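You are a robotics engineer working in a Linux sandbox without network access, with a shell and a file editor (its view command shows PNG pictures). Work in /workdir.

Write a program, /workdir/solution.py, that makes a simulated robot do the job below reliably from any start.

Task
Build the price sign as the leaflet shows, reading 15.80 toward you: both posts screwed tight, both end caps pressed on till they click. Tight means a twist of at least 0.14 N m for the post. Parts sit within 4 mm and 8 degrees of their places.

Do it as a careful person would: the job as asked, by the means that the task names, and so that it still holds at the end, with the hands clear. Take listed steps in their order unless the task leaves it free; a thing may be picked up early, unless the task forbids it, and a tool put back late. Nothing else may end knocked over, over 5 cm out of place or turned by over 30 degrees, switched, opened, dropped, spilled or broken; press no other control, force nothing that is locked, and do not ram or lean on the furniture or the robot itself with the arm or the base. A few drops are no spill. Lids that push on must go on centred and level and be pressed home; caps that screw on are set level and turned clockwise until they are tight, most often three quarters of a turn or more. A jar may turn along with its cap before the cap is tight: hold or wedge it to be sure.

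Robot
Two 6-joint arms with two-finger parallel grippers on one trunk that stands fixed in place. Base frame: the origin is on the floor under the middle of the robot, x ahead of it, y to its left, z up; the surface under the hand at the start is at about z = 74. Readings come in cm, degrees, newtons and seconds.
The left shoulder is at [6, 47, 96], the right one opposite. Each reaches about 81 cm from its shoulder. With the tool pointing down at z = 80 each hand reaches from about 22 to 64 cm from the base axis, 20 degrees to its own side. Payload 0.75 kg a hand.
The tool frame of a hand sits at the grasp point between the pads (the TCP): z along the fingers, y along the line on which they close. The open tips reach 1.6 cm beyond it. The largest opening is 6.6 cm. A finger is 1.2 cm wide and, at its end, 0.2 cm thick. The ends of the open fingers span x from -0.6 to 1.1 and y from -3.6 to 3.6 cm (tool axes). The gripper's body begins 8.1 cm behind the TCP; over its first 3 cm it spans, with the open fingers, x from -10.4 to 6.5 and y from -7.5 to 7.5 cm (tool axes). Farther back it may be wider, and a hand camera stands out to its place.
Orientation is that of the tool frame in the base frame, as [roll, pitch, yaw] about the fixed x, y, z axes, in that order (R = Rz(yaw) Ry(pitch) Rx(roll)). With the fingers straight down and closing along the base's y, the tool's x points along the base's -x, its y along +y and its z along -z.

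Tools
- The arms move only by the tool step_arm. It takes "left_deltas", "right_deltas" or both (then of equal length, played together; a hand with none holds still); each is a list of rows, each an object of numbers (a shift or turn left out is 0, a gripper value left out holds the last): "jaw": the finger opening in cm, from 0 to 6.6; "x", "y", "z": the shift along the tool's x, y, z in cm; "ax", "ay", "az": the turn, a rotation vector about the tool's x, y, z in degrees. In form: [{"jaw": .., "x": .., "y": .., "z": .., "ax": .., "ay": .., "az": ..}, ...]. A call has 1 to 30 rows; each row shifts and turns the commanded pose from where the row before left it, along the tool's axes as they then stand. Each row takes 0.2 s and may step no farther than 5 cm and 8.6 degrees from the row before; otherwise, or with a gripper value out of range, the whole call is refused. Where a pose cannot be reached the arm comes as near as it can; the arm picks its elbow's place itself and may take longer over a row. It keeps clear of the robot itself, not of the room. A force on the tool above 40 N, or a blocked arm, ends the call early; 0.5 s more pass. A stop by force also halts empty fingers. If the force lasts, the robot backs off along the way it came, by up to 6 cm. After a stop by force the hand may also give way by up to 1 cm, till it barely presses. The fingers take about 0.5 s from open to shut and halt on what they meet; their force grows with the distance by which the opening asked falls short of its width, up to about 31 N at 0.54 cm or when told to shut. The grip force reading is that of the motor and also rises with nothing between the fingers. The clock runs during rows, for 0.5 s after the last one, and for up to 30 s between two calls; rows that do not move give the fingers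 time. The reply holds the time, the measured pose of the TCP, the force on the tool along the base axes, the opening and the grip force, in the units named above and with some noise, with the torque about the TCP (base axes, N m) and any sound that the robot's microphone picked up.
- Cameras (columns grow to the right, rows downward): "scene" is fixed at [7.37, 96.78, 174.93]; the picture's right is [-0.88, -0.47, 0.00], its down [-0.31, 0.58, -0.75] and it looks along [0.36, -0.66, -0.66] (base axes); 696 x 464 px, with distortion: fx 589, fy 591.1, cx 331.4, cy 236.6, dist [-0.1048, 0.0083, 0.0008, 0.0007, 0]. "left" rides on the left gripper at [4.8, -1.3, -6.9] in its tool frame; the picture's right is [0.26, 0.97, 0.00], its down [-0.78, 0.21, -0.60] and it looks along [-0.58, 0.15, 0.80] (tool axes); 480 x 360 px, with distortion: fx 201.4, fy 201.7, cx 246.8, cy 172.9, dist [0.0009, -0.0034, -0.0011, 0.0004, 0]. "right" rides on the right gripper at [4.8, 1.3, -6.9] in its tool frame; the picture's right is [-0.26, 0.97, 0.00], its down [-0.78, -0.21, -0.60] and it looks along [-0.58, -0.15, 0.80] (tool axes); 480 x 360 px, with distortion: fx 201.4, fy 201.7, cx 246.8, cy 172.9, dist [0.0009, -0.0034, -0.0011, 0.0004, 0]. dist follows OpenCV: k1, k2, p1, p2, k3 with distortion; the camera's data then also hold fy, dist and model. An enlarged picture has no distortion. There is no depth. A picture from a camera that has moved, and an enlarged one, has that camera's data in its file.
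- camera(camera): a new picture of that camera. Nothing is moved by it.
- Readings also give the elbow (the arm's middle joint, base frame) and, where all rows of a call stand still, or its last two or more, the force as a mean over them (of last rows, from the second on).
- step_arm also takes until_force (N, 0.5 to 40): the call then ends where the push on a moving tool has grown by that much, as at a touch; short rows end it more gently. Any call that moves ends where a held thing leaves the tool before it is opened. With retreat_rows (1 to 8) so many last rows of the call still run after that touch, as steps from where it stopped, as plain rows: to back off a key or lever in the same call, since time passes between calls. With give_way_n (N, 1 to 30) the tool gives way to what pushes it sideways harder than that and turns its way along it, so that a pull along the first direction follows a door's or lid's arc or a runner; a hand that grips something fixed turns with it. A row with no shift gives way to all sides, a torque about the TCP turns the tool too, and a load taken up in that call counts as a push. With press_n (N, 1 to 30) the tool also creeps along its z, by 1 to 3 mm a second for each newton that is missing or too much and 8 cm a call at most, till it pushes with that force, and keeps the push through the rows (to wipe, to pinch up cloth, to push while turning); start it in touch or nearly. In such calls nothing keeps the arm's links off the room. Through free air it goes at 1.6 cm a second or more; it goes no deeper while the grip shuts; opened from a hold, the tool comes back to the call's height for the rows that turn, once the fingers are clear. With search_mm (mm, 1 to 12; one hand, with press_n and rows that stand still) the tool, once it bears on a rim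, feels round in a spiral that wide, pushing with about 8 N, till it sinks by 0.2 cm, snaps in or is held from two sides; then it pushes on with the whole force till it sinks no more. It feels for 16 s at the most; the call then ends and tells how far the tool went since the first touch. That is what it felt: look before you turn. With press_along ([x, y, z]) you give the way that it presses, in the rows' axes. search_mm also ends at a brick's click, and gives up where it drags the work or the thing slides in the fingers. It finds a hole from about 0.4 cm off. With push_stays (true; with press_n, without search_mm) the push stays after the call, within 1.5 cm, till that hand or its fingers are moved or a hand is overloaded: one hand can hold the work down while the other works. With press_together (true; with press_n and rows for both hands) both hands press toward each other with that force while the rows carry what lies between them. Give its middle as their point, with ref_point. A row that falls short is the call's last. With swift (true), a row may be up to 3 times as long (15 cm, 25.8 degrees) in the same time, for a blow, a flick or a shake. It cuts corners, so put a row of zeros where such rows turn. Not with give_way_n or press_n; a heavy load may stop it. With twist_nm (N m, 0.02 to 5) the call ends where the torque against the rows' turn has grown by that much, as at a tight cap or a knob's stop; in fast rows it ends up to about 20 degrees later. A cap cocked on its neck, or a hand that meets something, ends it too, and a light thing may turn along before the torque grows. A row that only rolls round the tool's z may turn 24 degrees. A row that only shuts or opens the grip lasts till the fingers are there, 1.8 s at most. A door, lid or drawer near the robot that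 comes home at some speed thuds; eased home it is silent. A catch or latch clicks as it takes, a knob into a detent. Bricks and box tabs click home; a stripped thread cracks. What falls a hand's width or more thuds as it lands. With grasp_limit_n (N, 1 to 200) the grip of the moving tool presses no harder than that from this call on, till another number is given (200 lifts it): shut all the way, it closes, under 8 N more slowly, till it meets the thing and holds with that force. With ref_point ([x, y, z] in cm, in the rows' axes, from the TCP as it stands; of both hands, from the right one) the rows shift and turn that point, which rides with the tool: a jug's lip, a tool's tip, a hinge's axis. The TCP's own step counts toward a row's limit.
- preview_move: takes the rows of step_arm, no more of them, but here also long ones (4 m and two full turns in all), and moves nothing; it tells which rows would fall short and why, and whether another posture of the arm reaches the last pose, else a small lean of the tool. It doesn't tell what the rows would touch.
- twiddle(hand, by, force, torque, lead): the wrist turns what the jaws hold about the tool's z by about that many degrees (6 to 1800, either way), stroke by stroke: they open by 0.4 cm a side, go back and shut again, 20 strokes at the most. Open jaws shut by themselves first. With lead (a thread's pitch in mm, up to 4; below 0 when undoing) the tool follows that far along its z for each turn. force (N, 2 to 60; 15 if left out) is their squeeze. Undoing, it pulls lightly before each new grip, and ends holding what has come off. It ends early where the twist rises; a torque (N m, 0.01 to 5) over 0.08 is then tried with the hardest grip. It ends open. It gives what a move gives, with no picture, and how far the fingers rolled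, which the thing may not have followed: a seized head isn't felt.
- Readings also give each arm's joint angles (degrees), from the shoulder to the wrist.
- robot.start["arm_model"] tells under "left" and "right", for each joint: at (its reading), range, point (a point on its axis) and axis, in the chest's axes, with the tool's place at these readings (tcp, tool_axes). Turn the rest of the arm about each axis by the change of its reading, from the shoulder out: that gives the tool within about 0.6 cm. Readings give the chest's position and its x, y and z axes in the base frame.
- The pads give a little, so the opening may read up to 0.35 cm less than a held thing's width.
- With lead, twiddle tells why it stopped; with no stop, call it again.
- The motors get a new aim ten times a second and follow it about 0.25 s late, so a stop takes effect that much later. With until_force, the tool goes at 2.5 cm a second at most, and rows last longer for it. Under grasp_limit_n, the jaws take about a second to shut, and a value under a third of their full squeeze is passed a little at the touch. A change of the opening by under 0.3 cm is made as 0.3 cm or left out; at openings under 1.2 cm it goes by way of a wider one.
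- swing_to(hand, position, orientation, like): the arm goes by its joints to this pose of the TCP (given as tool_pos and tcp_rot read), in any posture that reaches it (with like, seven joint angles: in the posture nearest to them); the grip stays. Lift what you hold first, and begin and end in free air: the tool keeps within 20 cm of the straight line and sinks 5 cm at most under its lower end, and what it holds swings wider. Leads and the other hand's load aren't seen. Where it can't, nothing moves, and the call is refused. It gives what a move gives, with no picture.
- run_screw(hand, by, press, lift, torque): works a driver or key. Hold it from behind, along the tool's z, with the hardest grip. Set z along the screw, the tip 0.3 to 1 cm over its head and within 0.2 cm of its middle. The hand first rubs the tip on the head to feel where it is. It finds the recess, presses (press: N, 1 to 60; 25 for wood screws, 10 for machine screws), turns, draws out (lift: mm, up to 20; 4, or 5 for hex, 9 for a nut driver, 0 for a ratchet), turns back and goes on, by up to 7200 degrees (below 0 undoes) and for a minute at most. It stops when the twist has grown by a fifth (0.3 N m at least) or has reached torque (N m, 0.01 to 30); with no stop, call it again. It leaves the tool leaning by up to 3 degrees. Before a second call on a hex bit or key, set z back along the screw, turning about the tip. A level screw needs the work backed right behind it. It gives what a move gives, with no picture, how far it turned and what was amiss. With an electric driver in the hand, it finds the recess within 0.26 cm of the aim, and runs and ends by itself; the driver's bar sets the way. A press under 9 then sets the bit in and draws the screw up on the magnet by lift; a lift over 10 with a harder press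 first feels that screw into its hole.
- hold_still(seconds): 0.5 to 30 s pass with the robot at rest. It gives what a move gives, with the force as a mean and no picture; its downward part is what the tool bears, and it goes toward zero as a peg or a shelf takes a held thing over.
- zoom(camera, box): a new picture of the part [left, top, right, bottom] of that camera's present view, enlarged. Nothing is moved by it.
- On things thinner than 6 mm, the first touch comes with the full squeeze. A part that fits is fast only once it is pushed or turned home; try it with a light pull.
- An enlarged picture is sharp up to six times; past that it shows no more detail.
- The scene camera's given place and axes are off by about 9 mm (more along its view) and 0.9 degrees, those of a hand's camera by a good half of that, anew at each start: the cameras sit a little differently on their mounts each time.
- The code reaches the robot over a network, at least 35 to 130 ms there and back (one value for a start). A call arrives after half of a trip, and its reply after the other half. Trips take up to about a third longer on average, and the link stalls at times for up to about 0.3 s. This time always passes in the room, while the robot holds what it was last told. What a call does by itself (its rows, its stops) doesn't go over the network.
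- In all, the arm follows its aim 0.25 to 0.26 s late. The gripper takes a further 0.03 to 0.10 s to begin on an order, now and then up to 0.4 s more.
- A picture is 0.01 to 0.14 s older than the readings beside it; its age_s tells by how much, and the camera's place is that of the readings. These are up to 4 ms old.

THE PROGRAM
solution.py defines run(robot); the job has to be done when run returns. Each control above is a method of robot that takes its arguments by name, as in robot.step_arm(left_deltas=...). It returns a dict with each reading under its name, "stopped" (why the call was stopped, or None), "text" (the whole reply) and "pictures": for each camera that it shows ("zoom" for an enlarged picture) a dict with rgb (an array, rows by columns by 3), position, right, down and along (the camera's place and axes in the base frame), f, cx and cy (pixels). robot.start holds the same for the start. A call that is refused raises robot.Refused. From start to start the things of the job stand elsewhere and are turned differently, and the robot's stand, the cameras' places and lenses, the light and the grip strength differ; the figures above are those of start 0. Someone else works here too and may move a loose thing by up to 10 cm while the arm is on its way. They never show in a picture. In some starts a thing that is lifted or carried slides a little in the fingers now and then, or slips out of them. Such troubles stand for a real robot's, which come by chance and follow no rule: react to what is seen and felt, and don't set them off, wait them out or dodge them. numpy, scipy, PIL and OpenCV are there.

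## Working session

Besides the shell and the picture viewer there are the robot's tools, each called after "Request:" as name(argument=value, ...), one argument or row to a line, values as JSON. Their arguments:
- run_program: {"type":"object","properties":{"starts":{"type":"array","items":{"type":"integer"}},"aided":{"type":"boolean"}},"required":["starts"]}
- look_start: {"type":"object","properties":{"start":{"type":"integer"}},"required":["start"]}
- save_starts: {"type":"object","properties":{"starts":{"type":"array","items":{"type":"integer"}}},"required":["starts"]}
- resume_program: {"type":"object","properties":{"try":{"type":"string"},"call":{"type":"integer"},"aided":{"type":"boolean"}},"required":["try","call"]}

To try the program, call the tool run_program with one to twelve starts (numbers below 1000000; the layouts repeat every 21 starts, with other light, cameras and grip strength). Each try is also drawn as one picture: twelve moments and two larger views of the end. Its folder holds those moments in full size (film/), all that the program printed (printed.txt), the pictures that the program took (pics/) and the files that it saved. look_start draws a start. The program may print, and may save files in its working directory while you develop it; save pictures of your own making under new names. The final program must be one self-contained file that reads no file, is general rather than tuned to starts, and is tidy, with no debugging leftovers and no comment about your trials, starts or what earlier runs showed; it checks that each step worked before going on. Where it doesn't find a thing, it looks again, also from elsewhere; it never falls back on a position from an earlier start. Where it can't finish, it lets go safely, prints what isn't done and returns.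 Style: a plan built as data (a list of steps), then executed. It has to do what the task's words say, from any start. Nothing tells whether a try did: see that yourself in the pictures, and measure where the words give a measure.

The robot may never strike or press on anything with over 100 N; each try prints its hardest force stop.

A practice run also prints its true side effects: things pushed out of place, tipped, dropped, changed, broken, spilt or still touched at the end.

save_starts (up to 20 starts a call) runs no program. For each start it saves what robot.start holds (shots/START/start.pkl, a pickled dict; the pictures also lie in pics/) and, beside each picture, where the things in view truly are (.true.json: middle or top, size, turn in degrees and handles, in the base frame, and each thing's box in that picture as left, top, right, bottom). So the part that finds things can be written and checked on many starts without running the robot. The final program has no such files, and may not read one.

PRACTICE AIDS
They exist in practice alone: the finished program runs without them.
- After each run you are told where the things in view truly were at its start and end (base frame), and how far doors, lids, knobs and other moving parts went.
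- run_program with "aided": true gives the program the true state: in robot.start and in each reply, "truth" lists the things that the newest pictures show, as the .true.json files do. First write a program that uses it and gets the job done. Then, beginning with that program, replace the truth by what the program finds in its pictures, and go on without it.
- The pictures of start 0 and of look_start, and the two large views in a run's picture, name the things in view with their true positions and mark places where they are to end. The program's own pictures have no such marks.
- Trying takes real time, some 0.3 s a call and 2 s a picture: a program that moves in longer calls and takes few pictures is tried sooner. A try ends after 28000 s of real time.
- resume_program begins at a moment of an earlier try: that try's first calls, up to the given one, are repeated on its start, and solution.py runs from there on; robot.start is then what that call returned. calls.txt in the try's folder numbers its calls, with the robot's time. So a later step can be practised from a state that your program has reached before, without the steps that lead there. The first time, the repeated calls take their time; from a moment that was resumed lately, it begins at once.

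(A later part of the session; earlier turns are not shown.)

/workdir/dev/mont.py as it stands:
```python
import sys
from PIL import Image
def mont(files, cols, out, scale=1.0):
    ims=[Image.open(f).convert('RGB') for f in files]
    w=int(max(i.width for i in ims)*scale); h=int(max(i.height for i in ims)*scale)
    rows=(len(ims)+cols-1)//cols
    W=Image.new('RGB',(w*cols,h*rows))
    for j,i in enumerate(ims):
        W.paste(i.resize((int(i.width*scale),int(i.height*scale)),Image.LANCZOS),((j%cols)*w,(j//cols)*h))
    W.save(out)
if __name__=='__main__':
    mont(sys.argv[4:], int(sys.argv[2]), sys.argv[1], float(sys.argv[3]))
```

```bash
cd /workdir && cat src/j_skills.py
```

```text
from i_find import *
import contextlib
# ---------------------------------------------------------------- handling the parts

Place = namedtuple('Place', 'parent T depth rest', defaults=[0.0])
PECKS = 0.17 * np.array([(0, 0), (0, 0), (-1, 0), (1, 0), (0, 0), (0, -1), (0, 1), (-1.7, 0), (1.7, 0)])
IN_HAND, NUDGED = slack((0.1, 0.01, 0.1), (0.2, 1.5, 0.2)), slack(0.05, 0.2) * ON_TABLE
FACE_ON = slack((0.5, 0, 0.5), (0, 3, 0))  # errors in the card's pose that only a view of its face reveals


class Lost(Trouble):
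    """A part is not where it was believed to be."""

    def __init__(self, part):
        super().__init__(f'the {part.name} is not where it was')
        self.part = part


class Handler(Surveyor):
    """Picks parts up, puts them down and seats them."""

    def calibrate(self, arm):
        """Shows an arm's camera its own fingers, and known things from several sides."""
        self.park(self.other(arm))
        landmarks = sorted((body for body in (self.base, self.rack, self.frame, self.rail, self.stand) if body in self.things),
                           key=lambda body: np.linalg.norm(body.middle - arm.chain.shoulder))[:3]
        taken = []
        for body, distance in zip(itertools.cycle(landmarks), (34, 28, 24, 22, 22, 22)):
            q, lean, _ = self.vantages(arm, body.middle, distance)
            if not len(q):
                continue
            novelty = np.linalg.norm((q[:, None] - taken) * (1, 1, 1, 0.7, 0.7, 0.5), axis=2).min(1) if taken else -np.abs(q[:, 5])
            taken.append(q[np.argmax(novelty - lean)])
            self.go(arm, taken[-1], OPEN)
            if len(taken) == 1:
                for jaw in (4.0, OPEN):
                    arm.grip(jaw)
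                    fit(self.belief, self.picture(arm.camera, apply(arm.tool.world, TIP), 2 + jaw / 4, False), arm.tips, [])
            self.look(arm.camera)
            arm.margin = max(arm.margin - 1, 2)
        if len(taken) < 2:
            raise Trouble(f'the {arm.side} arm finds no place to look from')
        arm.margin = 0.0

    def confirm(self, view, part, spread, axes=None):
        """Finds a part in a view, allowing for ever larger shifts; returns how well it then agrees.

        A part that the view would hardly show is taken to agree.
        """
        before, best, kept = self.belief.save(), -1.0, None
        for k, needed in ((1, 0.0), (4, 0.55), (12, 0.68)):
            self.belief.restore(before)
            self.belief.loosen(part, k * spread, axes)
            marks = [mark for body, mark in self.take_in(view).items() if body is part or part is self.base and body.rides_on(part)]
            mark = np.mean(marks) if marks else float(kept is None)
            if kept is None or mark > max(best + 0.1, needed):
                best, kept = mark, self.belief.save()
            if best > 0.8:
                break
        self.belief.restore(kept)
        return best

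    @staticmethod
    def doubt(part):
        """Gives up a part that shows poorly as lost, unless it has been found anew just where it showed so before."""
        if np.linalg.norm(part.middle - part.doubted) > 1:
            part.doubted = part.middle
            raise Lost(part)

    def check_lying(self, arm, part, point=None, radius=0.0):
        view = self.picture(arm.camera, point, radius)
        spread = slack(0.1, 1.0) * ON_TABLE if part.parent is None else slack(0.02, 0.4)
        mark = self.confirm(view, part, spread, pose(part.middle))
        if mark < 0.15:
            raise Lost(part)
        if mark < 0.45:
            self.doubt(part)
        if point is None and part in (self.base, self.frame, self.rail, *self.posts):
            self.check_ends(view, part)

    def check_ends(self, view, part):
        """Looks for a part's ends, since its sides still fit when it has been pushed along its length."""
        def ends_in(view):
            edges = Edges(view, part, self.things, 3.0, 3000)
            log('      ends', part.name, view.camera.name, (edges.crosswise & edges.outer).sum(), edges.agreement(edges.crosswise))
            return edges.agreement(edges.crosswise)

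        marks = [ends_in(view)]
        if (marks[0] or 0) < 0.6:
            view = self.picture(self.scene, part.middle, 0.55 * part.shape.span + 3)
            self.take_in(view)
            marks.append(ends_in(view))
        if max((mark for mark in marks if mark is not None), default=1) < 0.35:
            self.doubt(part)

    def check_held(self, arm, point=None, radius=0.0, least=0.35):
        part = arm.held
        if arm.jaw < arm.grip_width - 0.3:
            raise Lost(part)
        if self.confirm(self.picture(arm.camera, point, radius), part, IN_HAND, arm.tool.world) < least:
            raise Trouble(f'the {part.name} has shifted in the fingers')

    def reach(self, part, move):
        """Brings the open fingers round a part."""
        arm = move.arm

        def tool(back):
            return part.world @ move.tool @ pose(back * move.away)

        self.park(self.other(arm))
        self.go(arm, arm.solve(tool(BACK_OFF)), move.opening)
        self.check_lying(arm, part)
        arm.glide(tool(1.8))
        self.check_lying(arm, part, tool(0)[:3, 3], 5)
        arm.glide(tool(0))
        arm.settle(tool(0), 0.12, 0.12)

    def pick(self, part, move):
        """Takes a part and lifts it."""
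        arm = move.arm
        if arm.held is part:
            return
        self.reach(part, move)
        skew = apart(move.tool, move.square)[1]
        wedged = skew > 1 and part.parent is not None
        arm.grip(0, grasp_limit_n=8 if wedged else 200)
        log('   jaw', arm.jaw, move.width, 'lean', angle(arm.tool.world[:3, 2], -Z), 'skew', skew, 'q', arm.q.round(), 'at', move.tool[:3, 3])
        if not -0.45 < arm.jaw - move.width < 0.25 + skew / 20:
            self.withdraw(arm, move.opening)
            raise Lost(part)
        arm.held, arm.grip_width, arm.troubles, part.carried = part, min(arm.jaw, move.width), 0, True
        self.belief.attach(part, arm.tool)
        part.T = part.T @ move.tool @ inv(move.square)
        self.belief.loosen(part, slack((0.03 + skew / 100, 0.3, 0.03 + skew / 100), (4, 0.5 + skew / 10, 4)), arm.tool.world)
        self.belief.constrain(part, arm.tool, arm.tool.world @ inv(move.square), arm.tool.world,
                              slack((np.inf, 0.03, np.inf), (0.5, np.inf, 0.5)))
        if wedged:
            self.ease_out(arm)
        else:
            arm.glide(pose(RISE * Z) @ arm.tool.world)
        self.check_held(arm)

    @staticmethod
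    def ease_out(arm):
        """Draws a part that is pinched askew out of its slot.

        A firm grip would jam it in the slot, and a light one would lose it as it swings free. So the grip
        is light until the part is nearly out, while the hand follows the lean that the slot allows it.
        """
        start, lean = arm.tool.world, arm.held.world[:3, 2] * (1, 1, 0)
        for goal, step in ((1.15, 0.25), (RISE, 0.8)):
            for _ in range(25):
                rise = arm.tool.at[2] - start[2, 3]
                if rise > goal:
                    break
                with contextlib.suppress(Trouble):
                    arm.nudge(pose((rise + step) * Z + 2 * np.clip(rise + step - 0.7, 0, 1.5) * lean) @ start)
                log('      ease', arm.tool.at - start[:3, 3], arm.jaw, arm.force)
            arm.grip(0, grasp_limit_n=200)
        if arm.tool.at[2] - start[2, 3] < 2.5:
            raise Trouble(f'the {arm.held.name} sticks in its slot')

    def withdraw(self, arm, opening):
        """Opens the fingers and draws them back, or straight up where that leaves more room."""
        arm.grip(min(opening, OPEN))
        ways = [way for way in (arm.tool.world @ pose(-BACK_OFF * Z), pose(BACK_OFF * Z) @ arm.tool.world)
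                if joint_room(arm.line(way)).min() > -4]
        if ways:
            arm.glide(max(ways, key=lambda way: min(self.clearance(arm, arm.line(way), arm.jaw, hand=arm.outline).min(), 0)))

    def let_go(self, arm, T, parent, spread):
        """Leaves the held part, which is to come to rest at T, and looks at it."""
        part, arm.held = arm.held, None
        self.belief.attach(part, parent)
        self.belief.loosen(part, slack(0.3, 3))
        self.belief.constrain(part, parent, T, pose(part.middle), spread)
        self.withdraw(arm, arm.grip_width + GAP + 0.2)
        self.check_lying(arm, part)

    def bring_over(self, arm, goal, height):
        """Takes the held part to so high over its goal, which is a function; returns the tool's pose by height."""
        def above(h):
            return pose(h * Z) @ goal() @ inv(arm.held.T)

        if joint_room(arm.solve(np.array([above(RISE), above(0)]))).min() < -3:
            raise Trouble(f'the {arm.held.name} cannot be brought there as it is held')
        self.go(arm, arm.solve(above(RISE + 0.5)))
        self.check_held(arm)
        arm.glide(above(height))
        return above

    def recover(self, trouble):
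        """After trouble: sees what the hands still hold, and gets them clear of what they may touch.

        A part that keeps giving trouble is set down to be taken anew, but not the card, which would fall flat.
        """
        if isinstance(trouble, Lost):
            self.lose(trouble.part)
        for arm in self.arms:
            arm.anchor()
            if arm.held is not None:
                arm.grip(0, grasp_limit_n=200)
                if arm.jaw < arm.grip_width - 0.3:
                    self.lose(arm.held)
            if self.clearance(arm, arm.q, arm.jaw, self.load_of(arm))[0] < 1:
                if arm.held is None:
                    self.withdraw(arm, arm.jaw + 1)
                elif joint_room(arm.line(pose(RISE * Z) @ arm.tool.world)).min() > -4:
                    arm.glide(pose(RISE * Z) @ arm.tool.world)
            arm.troubles += 1
            if arm.held not in (None, self.card) and arm.troubles > 2:
                self.set_down(arm)

    def put(self, arm, spot):
        """Sets the held part down on the table."""
        above = self.bring_over(arm, lambda: spot, 1.0)
        self.check_held(arm)
        arm.glide(above(0.3))
        arm.settle(above(0.3), 0.2, 0.3)
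        arm.glide(above(-0.3))
        spot = pose((arm.held.middle - apply(spot, arm.held.shape.middle)) * (1, 1, 0)) @ spot
        self.let_go(arm, spot, None, slack((0.3, 0.3, 0.005), (0.05, 0.05, 5)))

    def set_down(self, arm):
        """Lowers what a hand holds onto a free spot until it touches, and leaves it there to be found anew."""
        part, start = arm.held, grasps_now(self, arm.held)
        spots, passing, _ = free_spots(self, part, [], 300)
        for spot in spots[np.argsort(passing + np.linalg.norm(spots[:, :3, 3] - part.at, axis=1) / 20)]:
            move = best_move(self, part.kind, start, grasps_at(self, part, spot))
            T = spot @ move.spin @ inv(part.T)
            if move.cost < 8 and joint_room(arm.solve(np.array([T, pose(7 * Z) @ T]))).min() > 0:
                self.go(arm, arm.solve(pose(7 * Z) @ T))
                arm.sink(T, 6)
                self.lose(part)
                return self.withdraw(arm, OPEN)
        raise Trouble(f'there is no room to set the {part.name} down')

    def stand_clear(self):
        """Empties the hands and takes them away from the table."""
        for arm in self.arms:
            if arm.held is not None:
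                self.set_down(arm)
        for arm in self.arms:
            self.park(arm)

    def watch(self, arm, place):
        """Has the other hand's camera look from the side at where the held part meets its place."""
        helper, part, goal = self.other(arm), arm.held, place.parent.world @ place.T
        along = goal[:3, 0] * np.sign(goal[:3, 0] @ (helper.chain.shoulder - goal[:3, 3]))
        point = goal[:3, 3] + place.depth * Z + max(part.shape.high[0] - 2.5, 0) * along
        q, _, sights = self.vantages(helper, point, 19)
        if not len(q):
            return
        costs = 50 * np.abs(sights @ along) - angle(sights, -Z).clip(0, 70) + self.random.uniform(0, 15, len(q))
        costs[self.clearance(helper, q, OPEN) < 2.5] = np.inf
        if np.isfinite(costs.min()):
            self.go(helper, q[costs.argmin()], OPEN)
            self.belief.loosen(arm.tool, slack(0.12, 0.3))
            self.belief.loosen(place.parent, slack(0.04, 0.1) * ON_TABLE)
            if part is self.card:
                self.belief.loosen(part, FACE_ON, part.world @ pose(CARD.middle))
            self.look(helper.camera)
            self.confirm(self.picture(helper.camera, point, 6), part, IN_HAND, arm.tool.world)
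            log('   watched from', sights[costs.argmin()], 'tool play', twist(arm.tool.T) * [1, 1, 1, 57, 57, 57])
            self.park(helper)

    def lower(self, arm, place, spin):
        """Guides the held part into its place; where it catches, it is lifted, looked at anew and tried a little aside."""
        part = arm.held

        def goal():
            return place.parent.world @ place.T @ spin

        above = self.bring_over(arm, goal, place.depth + 1.0)
        mouth, span = goal()[:3, 3] + place.depth * Z, part.shape.span
        for k, peck in enumerate(PECKS):
            aside = pose(place.parent.world[:3, :2] @ peck)
            if not peck.any():
                self.confirm(self.picture(arm.camera), self.base, NUDGED)
                if k or part is self.card:
                    self.watch(arm, place)
                self.look(self.scene, mouth, 5 + span / 2)
                self.check_held(arm, mouth, 4 + span / 4)
                arm.settle(above(place.depth + 0.7), 0.1, 0.25, 2)
            self.check_held(arm, mouth, 4 + span / 4)
            arm.settle(aside @ above(place.depth + 0.3), 0.06, 0.2, 4)
            arm.sink(aside @ above(place.rest - 0.1), 6)
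            self.check_held(arm, least=0)
            height = part.at[2] - goal()[2, 3]
            log('   at', twist(inv(place.parent.world @ place.T) @ part.world @ inv(spin)) * [1, 1, 1, 57, 57, 57], arm.force)
            if height < max(0.7 * place.rest + 0.3 * place.depth, place.depth - 0.9):
                return
            arm.glide(pose((place.depth + 0.9 - height) * Z) @ arm.tool.world)
        raise Trouble(f'the {part.name} does not go into its place')


# ---------------------------------------------------------------- drawing the base within reach

WORK = pose((36, 3.5, TABLE)) @ turn(Z, -90)
FRICTION, FRICTION_RADIUS, STUD_OPENING = 20.0, 10.0, 1.9
ASKEW = 1 + (STUD_X / FRICTION_RADIUS) ** 2  # how much more readily a stud yields across the base than along it


def towed(T, stud, shift):
    """The poses through which the base slides when one of its studs is drawn along a straight line."""
    poses, count = [T], int(np.linalg.norm(shift) / 0.7) + 1
    for _ in range(count):
        along, across = (shift @ poses[-1][:3, :2]) / (1, ASKEW) / count
        half = turn(Z, np.degrees(stud[0] * across / FRICTION_RADIUS ** 2) / 2)
        poses.append(poses[-1] @ half @ pose((along, across, 0)) @ half)
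    return poses


def towing_force(T, shift):
    """The force on a stud that makes it move along a shift, with the base at T."""
    way = T[:3, :2] @ (shift @ T[:3, :2] / (1, ASKEW))
    return FRICTION * way / np.sqrt(way @ shift)


def stud_grips(point, way):
    """Tool poses that pinch a stud at a point so that a pad, and not friction, draws it that way; and their costs."""
    off, flip, slope, tilt = np.array(list(itertools.product((0, -12, 12, -24, 24), (0, 180), (0, -12, 12, -24, 24),
                                                             range(-50, 60, 10))), float).T
    R = turn(Z, np.degrees(np.arctan2(way[1], way[0])) + off + flip - 90) @ turn(X, slope) @ turn(Y, tilt) @ DOWN
    lift = 0.15 + 1.0 * np.abs(R[:, 2, 1]) + 0.55 * np.abs(R[:, 2, 0])
    tips = point + lift[:, None] * Z + 0.5 * R[:, :3, 2] * (1, 1, 0)
    riding_up = (-R[:, :3, 1] @ unit(way) * R[:, 2, 1]).clip(0)
    return pose(tips) @ R @ pose(-TIP), (off / 16) ** 2 + (slope / 13) ** 2 + (tilt / 35) ** 2 + 5 * riding_up


def next_pull(cell, base, failed):
    """The pull on a stud that takes the base nearest to where the work is done: arm, stud, tool pose and shift."""
    table, goal = cell.table, apply(WORK, STUDS)
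    room = np.minimum(table.from_outlines(cell.outlines(base)), table.from_edge)
    least = min(1.5, table.at(room, apply(base.world, BASE.skin)).min())

    def miss(T):
        return np.linalg.norm(apply(T, STUDS) - goal) + 0.25 * max(apart(T, WORK)[1] - 25, 0)

    options = []
    for (stud, target), swerve, share in itertools.product(zip(STUDS, goal), (0, -20, 20, -45, 45), (1, 0.75, 0.5, 0.3, 0.15)):
        shift = apply(turn(Z, swerve), target - apply(base.world, stud))
        shift *= share * min(1, 14 / np.linalg.norm(shift))
        poses = towed(base.world, stud, shift)
        if miss(poses[-1]) < miss(base.world) - 0.3 and min(table.at(room, apply(T, BASE.skin)).min() for T in poses) >= least:
            options.append((miss(poses[-1]), stud, shift))
    best = (np.inf, None)
    for left, stud, shift in sorted(options, key=lambda option: option[0]):
        tools, costs = stud_grips(apply(base.world, stud), towing_force(base.world, shift))
        path = np.array([pose(s * shift) @ tools for s in np.linspace(0, 1, 6)] + [tools @ pose(-BACK_OFF * Z)])
        for arm in cell.arms if left < best[0] else ():
            q = arm.solve(path)
            room_left = joint_room(q).min(0)
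            outward = unit(shift) @ unit((tools[0, :3, 3] - arm.chain.shoulder) * (1, 1, 0))
            effort = 5 * max(outward + 0.3, 0) + 5 * failed.count((arm, stud[0]))
            total = np.where(room_left > 0, left + effort + 1.5 * costs + 6 / (room_left.clip(0) + 1.5) + 6 * (45 / q[0, :, 2]) ** 2, np.inf)
            for k in np.argsort(total)[:25]:
                if total[k] < best[0] and cell.clearance(arm, q[:, k], STUD_OPENING, skip=[base, *cell.other(arm).bodies]).min() > 0.6:
                    best = (total[k], (arm, stud, tools[k], shift))
    if best[1] is None:
        raise Trouble('no way is found to draw the base nearer')
    return best[1]
```

```bash
cd /workdir && cat dev/summ.sh; grep -n "TROUBLE" runs/056_*/log.txt | cut -c1-200; echo; awk '/seat the card/{f=1} f' runs/056_start362/log.txt | cut -c1-220 | head -120
```

```text
#!/bin/bash
# summary of a run's logs
for d in /workdir/runs/$1_start*; do echo "== ${d##*/} $(grep '## end' $d/log.txt)"; grep -E "^!!|heard|stopped in|blocked" $d/log.txt | grep -v "held thing left\|snap" | sed -e "s/(the reading.*//" | cut -c1-${2:-150} | uniq -c | head -${3:-14}; done
runs/056_start361/log.txt:94:!! TROUBLE find all parts : not found: right post
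runs/056_start362/log.txt:499:!! TROUBLE seat the card : the card is not where it was
runs/056_start362/log.txt:516:!! TROUBLE seat the card : the card is not where it was
runs/056_start362/log.txt:529:!! TROUBLE seat the card : the card is not where it was
runs/056_start362/log.txt:542:!! TROUBLE seat the card : the card is not where it was
runs/056_start362/log.txt:559:!! TROUBLE seat the card : the card is not where it was
runs/056_start362/log.txt:583:!! TROUBLE seat the card : the card is not where it was
runs/056_start362/log.txt:600:!! TROUBLE seat the card : the card is not where it was
runs/056_start363/log.txt:64:!! TROUBLE lay the right cap ready : the right cap is not where it was
runs/056_start363/log.txt:172:!! TROUBLE draw the base within reach : the base is not where it was
runs/056_start364/log.txt:92:!! TROUBLE lay the right post ready : the right post is not where it was
runs/056_start371/log.txt:81:!! TROUBLE lay the left post ready : the left post is not where it was
runs/056_start371/log.txt:171:!! TROUBLE draw the base within reach : the base is not where it was
runs/056_start371/log.txt:516:!! TROUBLE press the right cap on : the left arm cannot reach that pose
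runs/056_start377/log.txt:74:!! TROUBLE lay the left post ready : the left arm was stopped: stopped in row 5 (left hand): the held thing left the tool; the commanded pose is now the measured one
runs/056_start377/log.txt:497:!! TROUBLE press the right cap on : the left arm cannot reach that pose
runs/056_start378/log.txt:478:!! TROUBLE seat the card : the right arm cannot go straight there
runs/056_start380/log.txt:317:!! TROUBLE screw the left post tight : the left post does not go into its place
runs/056_start400/log.txt:322:!! TROUBLE screw the right post tight : the right arm cannot reach that pose
runs/056_start400/log.txt:332:!! TROUBLE screw the right post tight : the right post is not where it was
runs/056_start400/log.txt:551:!! TROUBLE press the right cap on : the left arm cannot reach that pose

## 35 seat the card call 1070 cpu 142 wall 1467
  v249 [1075] left f197 0.3s card:0.20 flash:0.00 (6)
  v250 [1075] left f197 0.4s card:0.41 flash:0.00 (6)
  v251 [1075] left f197 0.6s card:0.39 flash:0.00 (6)
!! TROUBLE seat the card : the card is not where it was
  v252 [1080] scene f551 0.4s base:0.67 tile "9":0.59 left post:0.72 (11)
   examine card scene [58.8  32.65 78.14] -88.0 1.0 [0.02 0.02]
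   examine card scene [ 80.12 -63.94  77.75] 11.0 1.0 [0.17 0.01 0.17 0.   0.   0.08 0.08 0.01 0.17 0.17]
   examine card scene [ 28.57 -66.08  77.75] 0.0 1.0 [0.   0.   0.16 0.08 0.   0.08 0.   0.   0.08 0.16]
   examine card scene [ 68.32 -64.94  77.75] -179.0 1.0 [0.16 0.14 0.16 0.14 0.16 0.   0.   0.   0.16 0.17]
   examine card scene [ 19.39 -65.84  77.74] -178.0 1.0 [0.08 0.11 0.09 0.09 0.08]
   examine card scene [ 46.14 -64.65  77.75] 12.0 1.0 [0. 0.]
  v253 [1089] left f197 0.1s rack:0.60 card stand:0.45 (6)
   examine card left [58.86 32.83 78.2 ] -90.0 1.0 [0.61 0.62]
  v254 [1093] left f197 0.3s card:0.38 flash:0.00 (6)
  v255 [1093] left f197 0.3s card:0.16 flash:0.00 (6)
  v256 [1093] left f197 0.3s card:0.38 flash:0.00 (6)
  v257 [1095] left f351 0.4s card:0.58 flash:0.00 (5)
  v258 [1095] left f351 0.4s card stand:0.39 card:0.54 flash:0.00 (6)
  v259 [1095] left f351 0.5s card:0.52 flash:0.00 (5)
   jaw 0.96 0.5 lean 10.776919104893404 skew 0.0 q [10. 50. 62. 12. 68. 97.] at [-0.45  0.    6.5 ]
!! TROUBLE seat the card : the card is not where it was
  v260 [1106] scene f551 0.6s base:0.68 tile "9":0.60 left post:0.71 (12)
   examine card scene [58.79 32.69 78.15] -89.0 1.0 [0.01 0.01]
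   examine card scene [ 80.12 -63.93  77.75] 12.0 1.0 [0.17 0.01 0.17 0.01 0.   0.07 0.01 0.08 0.17 0.17]
   examine card scene [ 20.99 -65.61  77.75] -179.0 1.0 [0.   0.   0.   0.08 0.   0.   0.   0.   0.08]
   examine card scene [ 68.36 -65.13  77.74] -177.0 1.0 [0.17 0.15 0.17 0.16 0.   0.   0.   0.09 0.17 0.16]
   examine card scene [ 18.67 -65.86  77.74] -177.0 1.0 [0.08 0.11 0.08 0.08]
   examine card scene [ 58.   -65.05  77.74] -179.0 1.0 [0.14 0.14]
  v261 [1115] left f197 0.1s rack:0.69 (6)
   examine card left [58.89 32.84 78.24] -90.0 1.0 [0.61 0.62]
  v262 [1119] left f197 0.3s card:0.10 flash:0.00 (7)
  v263 [1119] left f197 0.3s card:0.11 flash:0.00 (7)
  v264 [1119] left f197 0.4s card:0.34 flash:0.00 (7)
!! TROUBLE seat the card : the card is not where it was
  v265 [1124] scene f551 0.4s base:0.73 tile "9":0.57 left post:0.70 (11)
   examine card scene [58.76 32.67 78.14] -89.0 1.0 [0.01 0.01]
   examine card scene [ 80.   -64.9   77.75] -1.0 1.0 [0.17 0.01 0.17 0.01 0.   0.08 0.01 0.08 0.17 0.18]
   examine card scene [ 22.41 -65.51  77.75] 180.0 1.0 [0.   0.   0.   0.   0.08 0.   0.   0.05 0.08 0.08]
   examine card scene [ 68.34 -65.06  77.75] -177.0 1.0 [0.16 0.15 0.16 0.15 0.   0.   0.17 0.   0.16 0.16]
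   examine card scene [ 18.67 -65.86  77.74] -177.0 1.0 [0.08 0.11 0.01 0.08 0.08]
   examine card scene [ 46.4  -65.03  77.75] 12.0 1.0 [0. 0.]
  v266 [1133] left f197 0.1s rack:0.67 card stand:0.46 (6)
   examine card left [58.85 32.81 78.2 ] -90.0 1.0 [0.63 0.62]
  v267 [1137] left f197 0.3s card:0.06 flash:0.00 (6)
  v268 [1137] left f197 0.3s card:0.21 flash:0.00 (6)
  v269 [1137] left f197 0.3s card:0.38 flash:0.00 (6)
!! TROUBLE seat the card : the card is not where it was
  v270 [1142] scene f551 0.4s tile "9":0.57 left post:0.69 (11)
   examine card scene [58.76 32.69 78.15] -89.0 1.0 [0.01 0.  ]
   examine card scene [ 80.01 -64.93  77.75] -1.0 1.0 [0.17 0.01 0.17 0.01 0.   0.08 0.01 0.08 0.18 0.17]
   examine card scene [ 28.51 -66.11  77.75] -4.0 1.0 [0.   0.   0.   0.08 0.16 0.   0.   0.08 0.08 0.16]
   examine card scene [ 68.28 -64.85  77.75] -179.0 1.0 [0.16 0.17 0.16 0.   0.15 0.01 0.   0.   0.17 0.16]
   examine card scene [ 58.   -65.13  77.74] -178.0 1.0 [0.16 0.14 0.16 0.15]
   examine card scene [ 19.35 -65.87  77.74] -177.0 1.0 [0.11 0.08 0.1  0.08]
  v271 [1151] left f197 0.1s rack:0.60 card stand:0.49 (6)
   examine card left [58.85 32.87 78.2 ] -90.0 1.0 [0.62 0.62]
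  v272 [1155] left f197 0.3s card:0.52 flash:0.00 tile "3":0.72 (6)
  v273 [1155] left f197 0.3s card:0.52 flash:0.00 tile "3":0.70 (6)
  v274 [1155] left f197 0.3s card:0.31 flash:0.00 tile "3":0.67 (6)
  v275 [1157] left f352 0.3s card:0.57 flash:0.00 (5)
  v276 [1157] left f352 0.3s card:0.57 flash:0.00 (5)
  v277 [1157] left f352 0.4s card:0.59 flash:0.00 (5)
   jaw 0.0 0.5 lean 16.327942302360597 skew 0.0 q [ 6. 47. 67. 18. 65. 88.] at [-2.95  0.    6.5 ]
!! TROUBLE seat the card : the card is not where it was
  v278 [1168] scene f551 0.4s tile "9":0.57 left post:0.68 (11)
   examine card scene [58.78 32.71 78.15] -90.0 1.0 [0.01 0.  ]
   examine card scene [ 80.12 -63.93  77.75] 12.0 1.0 [0.17 0.01 0.17 0.01 0.   0.08 0.02 0.08 0.17 0.17]
   examine card scene [ 20.99 -65.67  77.75] -179.0 1.0 [0.   0.   0.   0.08 0.   0.08 0.   0.   0.08 0.08]
   examine card scene [ 68.35 -65.11  77.74] -177.0 1.0 [0.16 0.17 0.16 0.   0.15 0.01 0.   0.   0.17 0.16]
   examine card scene [ 18.72 -65.85  77.74] -177.0 1.0 [0.08 0.11 0.01 0.08 0.09]
   examine card scene [ 57.99 -65.37  77.74] -176.0 1.0 [0.15 0.15 0.15 0.15]
  v279 [1177] left f197 0.3s rack:0.63 (6)
   examine card left [58.91 32.86 78.22] -90.0 1.0 [0.58 0.6 ]
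   examine card left [81.01 74.99 77.76] -0.0 1.0 [0.16 0.03 0.13 0.01 0.15 0.01 0.   0.09 0.11 0.16]
   examine card left [72.53 75.03 77.76] -0.0 1.0 [0.07 0.06 0.01 0.08 0.09 0.02 0.07 0.   0.09 0.15]
   examine card left [37.61 74.87 77.82] -1.0 1.0 [0.22 0.23 0.2  0.   0.27 0.22 0.26]
   examine card left [37.53 75.1  77.73] 0.0 1.0 [0.26 0.27 0.03 0.12 0.27 0.26]
  v280 [1184] left f197 0.2s card stand:0.73 (6)
   examine card left [58.36 32.68 78.02] -88.0 1.0 [0.17 0.19]
   examine card left [79.87 74.41 77.78] -4.0 1.0 [0.17 0.11 0.01 0.16 0.1  0.   0.01 0.07 0.16 0.16]
   examine card left [68.53 67.89 77.75] -111.0 1.0 [0.03 0.14 0.32 0.14 0.32]
   examine card left [66.28 63.26 77.75] -110.0 1.0 [0.05 0.1 ]
  v281 [1190] left f197 0.1s  (5)
   examine card left [59.2  32.72 78.23] -90.0 1.0 [0.63 0.63]
  v282 [1194] left f197 0.3s card:0.43 flash:0.00 tile "3":0.54 (7)
  v283 [1194] left f197 0.3s card:0.42 flash:0.00 tile "3":0.54 (7)
  v284 [1194] left f197 0.4s card:0.45 flash:0.00 tile "3":0.58 (7)
!! TROUBLE seat the card : the card is not where it was
  v285 [1199] scene f551 0.4s tile "9":0.59 left post:0.70 (11)
   examine card scene [58.74 32.7  78.14] -89.0 1.0 [0.01 0.01]
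   examine card scene [ 80.11 -63.92  77.75] 12.0 1.0 [0.17 0.01 0.17 0.01 0.   0.08 0.08 0.02 0.17 0.17]
   examine card scene [ 22.67 -65.53  77.75] -180.0 1.0 [0.   0.   0.   0.08 0.   0.   0.   0.   0.08]
   examine card scene [ 68.27 -64.84  77.75] -179.0 1.0 [0.16 0.15 0.14 0.   0.16 0.   0.   0.03 0.16 0.16]
   examine card scene [ 19.06 -65.85  77.74] -177.0 1.0 [0.08 0.11 0.01 0.09 0.08]
   examine card scene [ 46.48 -64.65  77.75] 12.0 1.0 [0. 0.]
  v286 [1208] left f197 0.2s card stand:0.49 left post:0.74 (8)
   examine card left [58.62 32.74 78.11] -90.0 1.0 [0.3  0.28]
  v287 [1211] left f197 0.1s  (6)
   examine card left [58.78 32.73 78.15] -90.0 1.0 [0.02 0.02]
  v288 [1215] left f197 0.1s card stand:0.54 (4)
   examine card left [58.77 32.74 78.14] -90.0 1.0 [0.63 0.63]
  v289 [1219] left f197 0.3s card:0.11 flash:0.00 (6)
  v290 [1219] left f197 0.3s card:0.41 flash:0.00 (6)
  v291 [1219] left f197 0.3s card:0.40 flash:0.00 (6)
!! TROUBLE seat the card : the card is not where it was
  v292 [1224] scene f551 0.3s tile "9":0.59 left post:0.72 (11)
   examine card scene [58.72 32.69 78.14] -88.0 1.0 [0.   0.01]
   examine card scene [ 80.11 -63.92  77.75] 12.0 1.0 [0.17 0.02 0.17 0.01 0.   0.08 0.08 0.01 0.17 0.17]
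   examine card scene [ 19.73 -65.84  77.75] -177.0 1.0 [0.   0.   0.   0.08 0.11 0.   0.   0.08 0.08 0.08]
   examine card scene [ 68.33 -65.05  77.75] -177.0 1.0 [0.16 0.16 0.15 0.17 0.   0.   0.   0.   0.16 0.16]
   examine card scene [ 46.6  -63.98  77.75] 18.0 1.0 [0. 0. 0. 0.]
   examine card scene [ 19.65 -67.85  77.75] -160.0 1.0 [0.01 0.02]
  v293 [1233] left f197 0.1s card stand:0.71 (8)
   examine card left [58.64 32.75 78.11] -88.0 1.0 [0.22 0.24]
  v294 [1236] left f197 0.2s card stand:0.67 (8)
   examine card left [58.73 32.75 78.13] -89.0 1.0 [0.32 0.34]
   examine card left [ 67.05 -62.1   77.43] 1.0 1.0 [0.61 0.55 0.37 0.52 0.59 0.11 0.16 0.12 0.58 0.61]
  v295 [1243] right f197 0.1s card:0.40 flash:0.00 (2)
   examine card right [58.79 32.75 78.15] -90.0 1.0 [0. 0.]
```

```bash
cd /workdir && awk '/seat the card/{f=1} f' runs/056_start362/log.txt | grep -v "examine card" | cut -c1-220 | sed -n 50,130p; grep -n "card" runs/056_start362/log.txt | grep -v "examine card" | head -30 | cut -c1-200; rm -f /tmp/m.png; python3 dev/mont.py /tmp/m.png 3 1.0 runs/056_start362/v/249.jpg runs/056_start362/v/251.jpg runs/056_start362/v/253.jpg runs/056_start362/v/257.jpg runs/056_start362/v/262.jpg runs/056_start362/v/295.jpg
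```

```text
  v289 [1219] left f197 0.3s card:0.11 flash:0.00 (6)
  v290 [1219] left f197 0.3s card:0.41 flash:0.00 (6)
  v291 [1219] left f197 0.3s card:0.40 flash:0.00 (6)
!! TROUBLE seat the card : the card is not where it was
  v292 [1224] scene f551 0.3s tile "9":0.59 left post:0.72 (11)
  v293 [1233] left f197 0.1s card stand:0.71 (8)
  v294 [1236] left f197 0.2s card stand:0.67 (8)
  v295 [1243] right f197 0.1s card:0.40 flash:0.00 (2)
  v296 [1252] left f197 0.1s  (4)
  v297 [1260] left f197 0.1s card stand:0.48 (4)
  v298 [1265] left f197 0.2s left post:0.62 (10)
  v299 [1273] left f197 0.1s card stand:0.55 (5)
  v300 [1281] left f197 0.5s tile "6":0.74 right post:0.68 right cap:0.12 (12)
  v301 [1290] right f197 0.0s card:0.58 (2)
  v302 [1294] right f197 0.0s card:0.74 (2)
  v303 [1298] right f197 0.0s card:0.48 (2)
  v304 [1303] right f197 0.1s flash:0.00 (3)
  v305 [1305] right f345 0.0s  (1)
   jaw 0.38 0.5 lean 37.870030062078065 skew 0.0 q [ 8. 65. 39. 42. 74. 85.] at [0.6  0.   6.29]
== saved w01 at call 1311
  v306 [1311] right f197 0.1s card:0.96 flash:0.00 (3)
      >> held true [ 27.5 -28.8 -11.7] tilt 1 belief-true [-0.03  0.09 -0.29] fresh
== saved w02 at call 1314
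  v307 [1314] right f197 0.3s card:1.00 flash:0.00 (6)
      >> held true [ 0.  -0.2  7.8] tilt 1 belief-true [ 0.09  0.18 -0.12] fresh
== saved w03 at call 1316
  v308 [1316] right f197 0.3s card:1.00 flash:0.00 (5)
== saved w04 at call 1319
  v309 [1319] left f197 0.5s card:0.24 (13)
== saved w05 at call 1320
  v310 [1320] left f533 0.5s card:0.23 tile "5":0.47 (11)
  v311 [1320] left f533 0.5s card:0.23 tile "5":0.37 (11)
  v312 [1320] left f533 0.6s rack:0.75 card:0.22 tile "5":0.48 (11)
   watched from [ 0.72 -0.02 -0.69] tool play [ 0.03  0.14 -0.05 -0.03 -0.07  0.25]
      >> watched true [ 0.1 -0.4  6.6] tilt 1 belief-true [ 0.08  0.06 -0.07] fresh
== saved w06 at call 1323
  v313 [1323] scene f2055 0.3s card:0.88 tile "0":0.68 (9)
== saved w07 at call 1324
  v314 [1324] right f315 0.2s card:1.00 flash:0.00 (3)
      >> held true [ 0.1 -0.4  6.6] tilt 1 belief-true [ 0.07  0.03 -0.13] fresh
== saved w08 at call 1327
  v315 [1327] right f307 0.2s card:1.00 flash:0.00 (3)
      >> held true [ 0.  -0.1  5.9] tilt 1 belief-true [ 0.   -0.03  0.05] fresh
== saved w09 at call 1339
  v316 [1339] right f197 0.3s card:1.00 flash:0.00 (5)
      >> held true [0.  0.  3.8] tilt 0 belief-true [ 0.1  -0.03 -0.06] fresh
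   at [ 0.02  0.16  0.    0.56 -0.13 -0.14] [-0.7 -1.4 -1.6]
  v317 [1342] right f197 0.4s flash:0.00 (6)
   sits [-0.02  0.04 -0.    0.05  0.14 -0.16]
  v318 [1345] right f197 0.4s card:0.73 tile "0":0.70 left post:0.74 (11)
  v319 [1346] right f388 0.4s leaflet:0.67 tile "8":0.65 (11)
   front [-0.15  0.    0.12 -0.11 -0.46 -0.1 ] [0.872750399767243, 0.965926221557294] [ 0.6   0.56 -0.58]
      >> crowned true [0.  0.  3.8] tilt 0 belief-true [-0.01  0.15  0.06] fresh
== saved s36 at call 1346
## 36 check the finished sign call 1346 cpu 195 wall 1765
  v320 [1349] scene f1412 0.3s base:0.68 (13)
== saved s37 at call 1349
sign frame [36.4, 3.8, 89.0] -92.0 0 [83.4, 94.5]
figure one tile [36.6, 10.3, 88.7] -92.0 0 [85.6, 91.8]
figure five tile [36.5, 6.0, 88.7] -92.0 0 [85.6, 91.8]
point tile [36.3, 1.7, 88.7] -92.0 0 [85.6, 91.8]
figure eight tile [36.2, -2.6, 88.7] -92.0 0 [85.6, 91.8]
figure zero tile [36.1, -6.9, 88.7] -92.0 0 [85.6, 91.8]
top rail [36.4, 3.9, 93.3] 88.0 0 [91.9, 94.7]
offer card [36.4, 3.9, 97.1] -92.0 0 [93.3, 100.8]
post [36.7, 12.7, 80.2] -122.0 0 [75.4, 85.0]
post [36.1, -5.2, 80.2] -126.0 0 [75.4, 85.0]
end cap [36.8, 17.4, 94.4] -22.0 0 [93.3, 95.5]
end cap [36.0, -9.8, 94.4] -168.0 0 [93.3, 95.5]
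## end call 1350 cpu 195 wall 1770
14:   cmp frame(53,-31 h102 up1.0) d0.9 y-78; rail(30,-11 h78 up1.0) d0.8 y79 MISSING ['card stand', 'left post', 'right post', 'left cap', 'right cap']
37:  v011 [68] left f197 0.4s card:0.09 (10)
38:  v012 [71] left f197 0.4s card:0.21 (5)
39:  v013 [74] left f197 1.9s base:0.67 card:0.08 flash:0.00 tile "0":0.56 tile "6":0.38 (11)
43:  v014 [79] left f197 1.2s base:0.46 card:0.11 tile "0":0.28 tile "3":0.71 tile "6":0.28 tile ".":0.34 (12)
45:  v015 [82] left f197 0.9s rack:0.70 base:0.34 card:0.19 flash:0.00 tile "0":0.60 tile "6":0.31 right post:0.61 (13)
47:  v016 [85] left f197 1.7s leaflet:0.62 card:0.06 tile "0":0.74 tile "6":0.74 (13)
51:  v018 [93] left f197 1.2s card:0.22 (10)
53:  v019 [101] right f197 1.5s card:0.04 tile "6":0.31 left cap:0.73 (13)
56:   cmp base(60,5 h-90 up1.0) d0.0 y-90; frame(54,-31 h-77 up1.0) d0.2 y-78; rail(31,-10 h79 up1.0) d0.2 y79; card(59,33 h-90 up1.0) d57.9 y-90; left post(45,17 h159 up0.0) d0.1 y160; right post(43,
58:  v020 [106] scene f2212 1.7s rack:0.74 card stand:0.00 card:0.00 flash:0.21 (16)
104:  v049 [205] right f197 1.4s base:0.69 card:0.10 (7)
106:  v050 [207] right f355 0.5s card:0.07 flash:0.00 tile "8":0.53 tile "9":0.59 (9)
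152:  v065 [264] scene f1735 0.8s base:0.59 card:0.00 flash:0.04 (12)
153:  v066 [264] scene f1735 1.3s card:0.01 flash:0.17 (12)
156:  v068 [266] scene f1842 0.7s rack:0.70 card:0.00 flash:0.05 (11)
166:  v071 [284] scene f1732 0.5s card:0.00 flash:0.12 (14)
178:  v075 [299] scene f1724 0.6s card stand:0.00 card:0.00 flash:0.26 (14)
194:  v081 [316] scene f1704 0.5s card stand:0.00 card:0.00 flash:0.22 (15)
199:  v085 [318] scene f1810 0.5s card stand:0.00 card:0.01 flash:0.31 (15)
211:  v088 [340] scene f1682 1.1s card stand:0.00 card:0.02 (15)
225:  v092 [360] scene f1667 0.4s card:0.00 (11)
243:  v094 [366] left f197 0.3s card:0.26 flash:0.00 (9)
249:  v098 [373] left f197 0.3s card:0.14 left post:0.92 (7)
320:  v147 [688] right f197 0.4s card:0.12 left post:0.73 left cap:0.49 (7)
324:  v149 [699] right f197 0.4s rack:0.72 frame:0.91 card:0.00 (3)
327:  v152 [705] scene f1539 0.5s base:0.74 frame:0.98 card:0.00 (10)
337:  v157 [730] left f197 0.4s rail:0.68 card stand:0.00 card:0.01 (9)
345:  v161 [736] left f197 0.5s base:0.25 card:0.00 tile "1":0.91 (9)
359:  v171 [765] left f197 0.8s rack:0.47 card:0.02 flash:0.25 (12)
```

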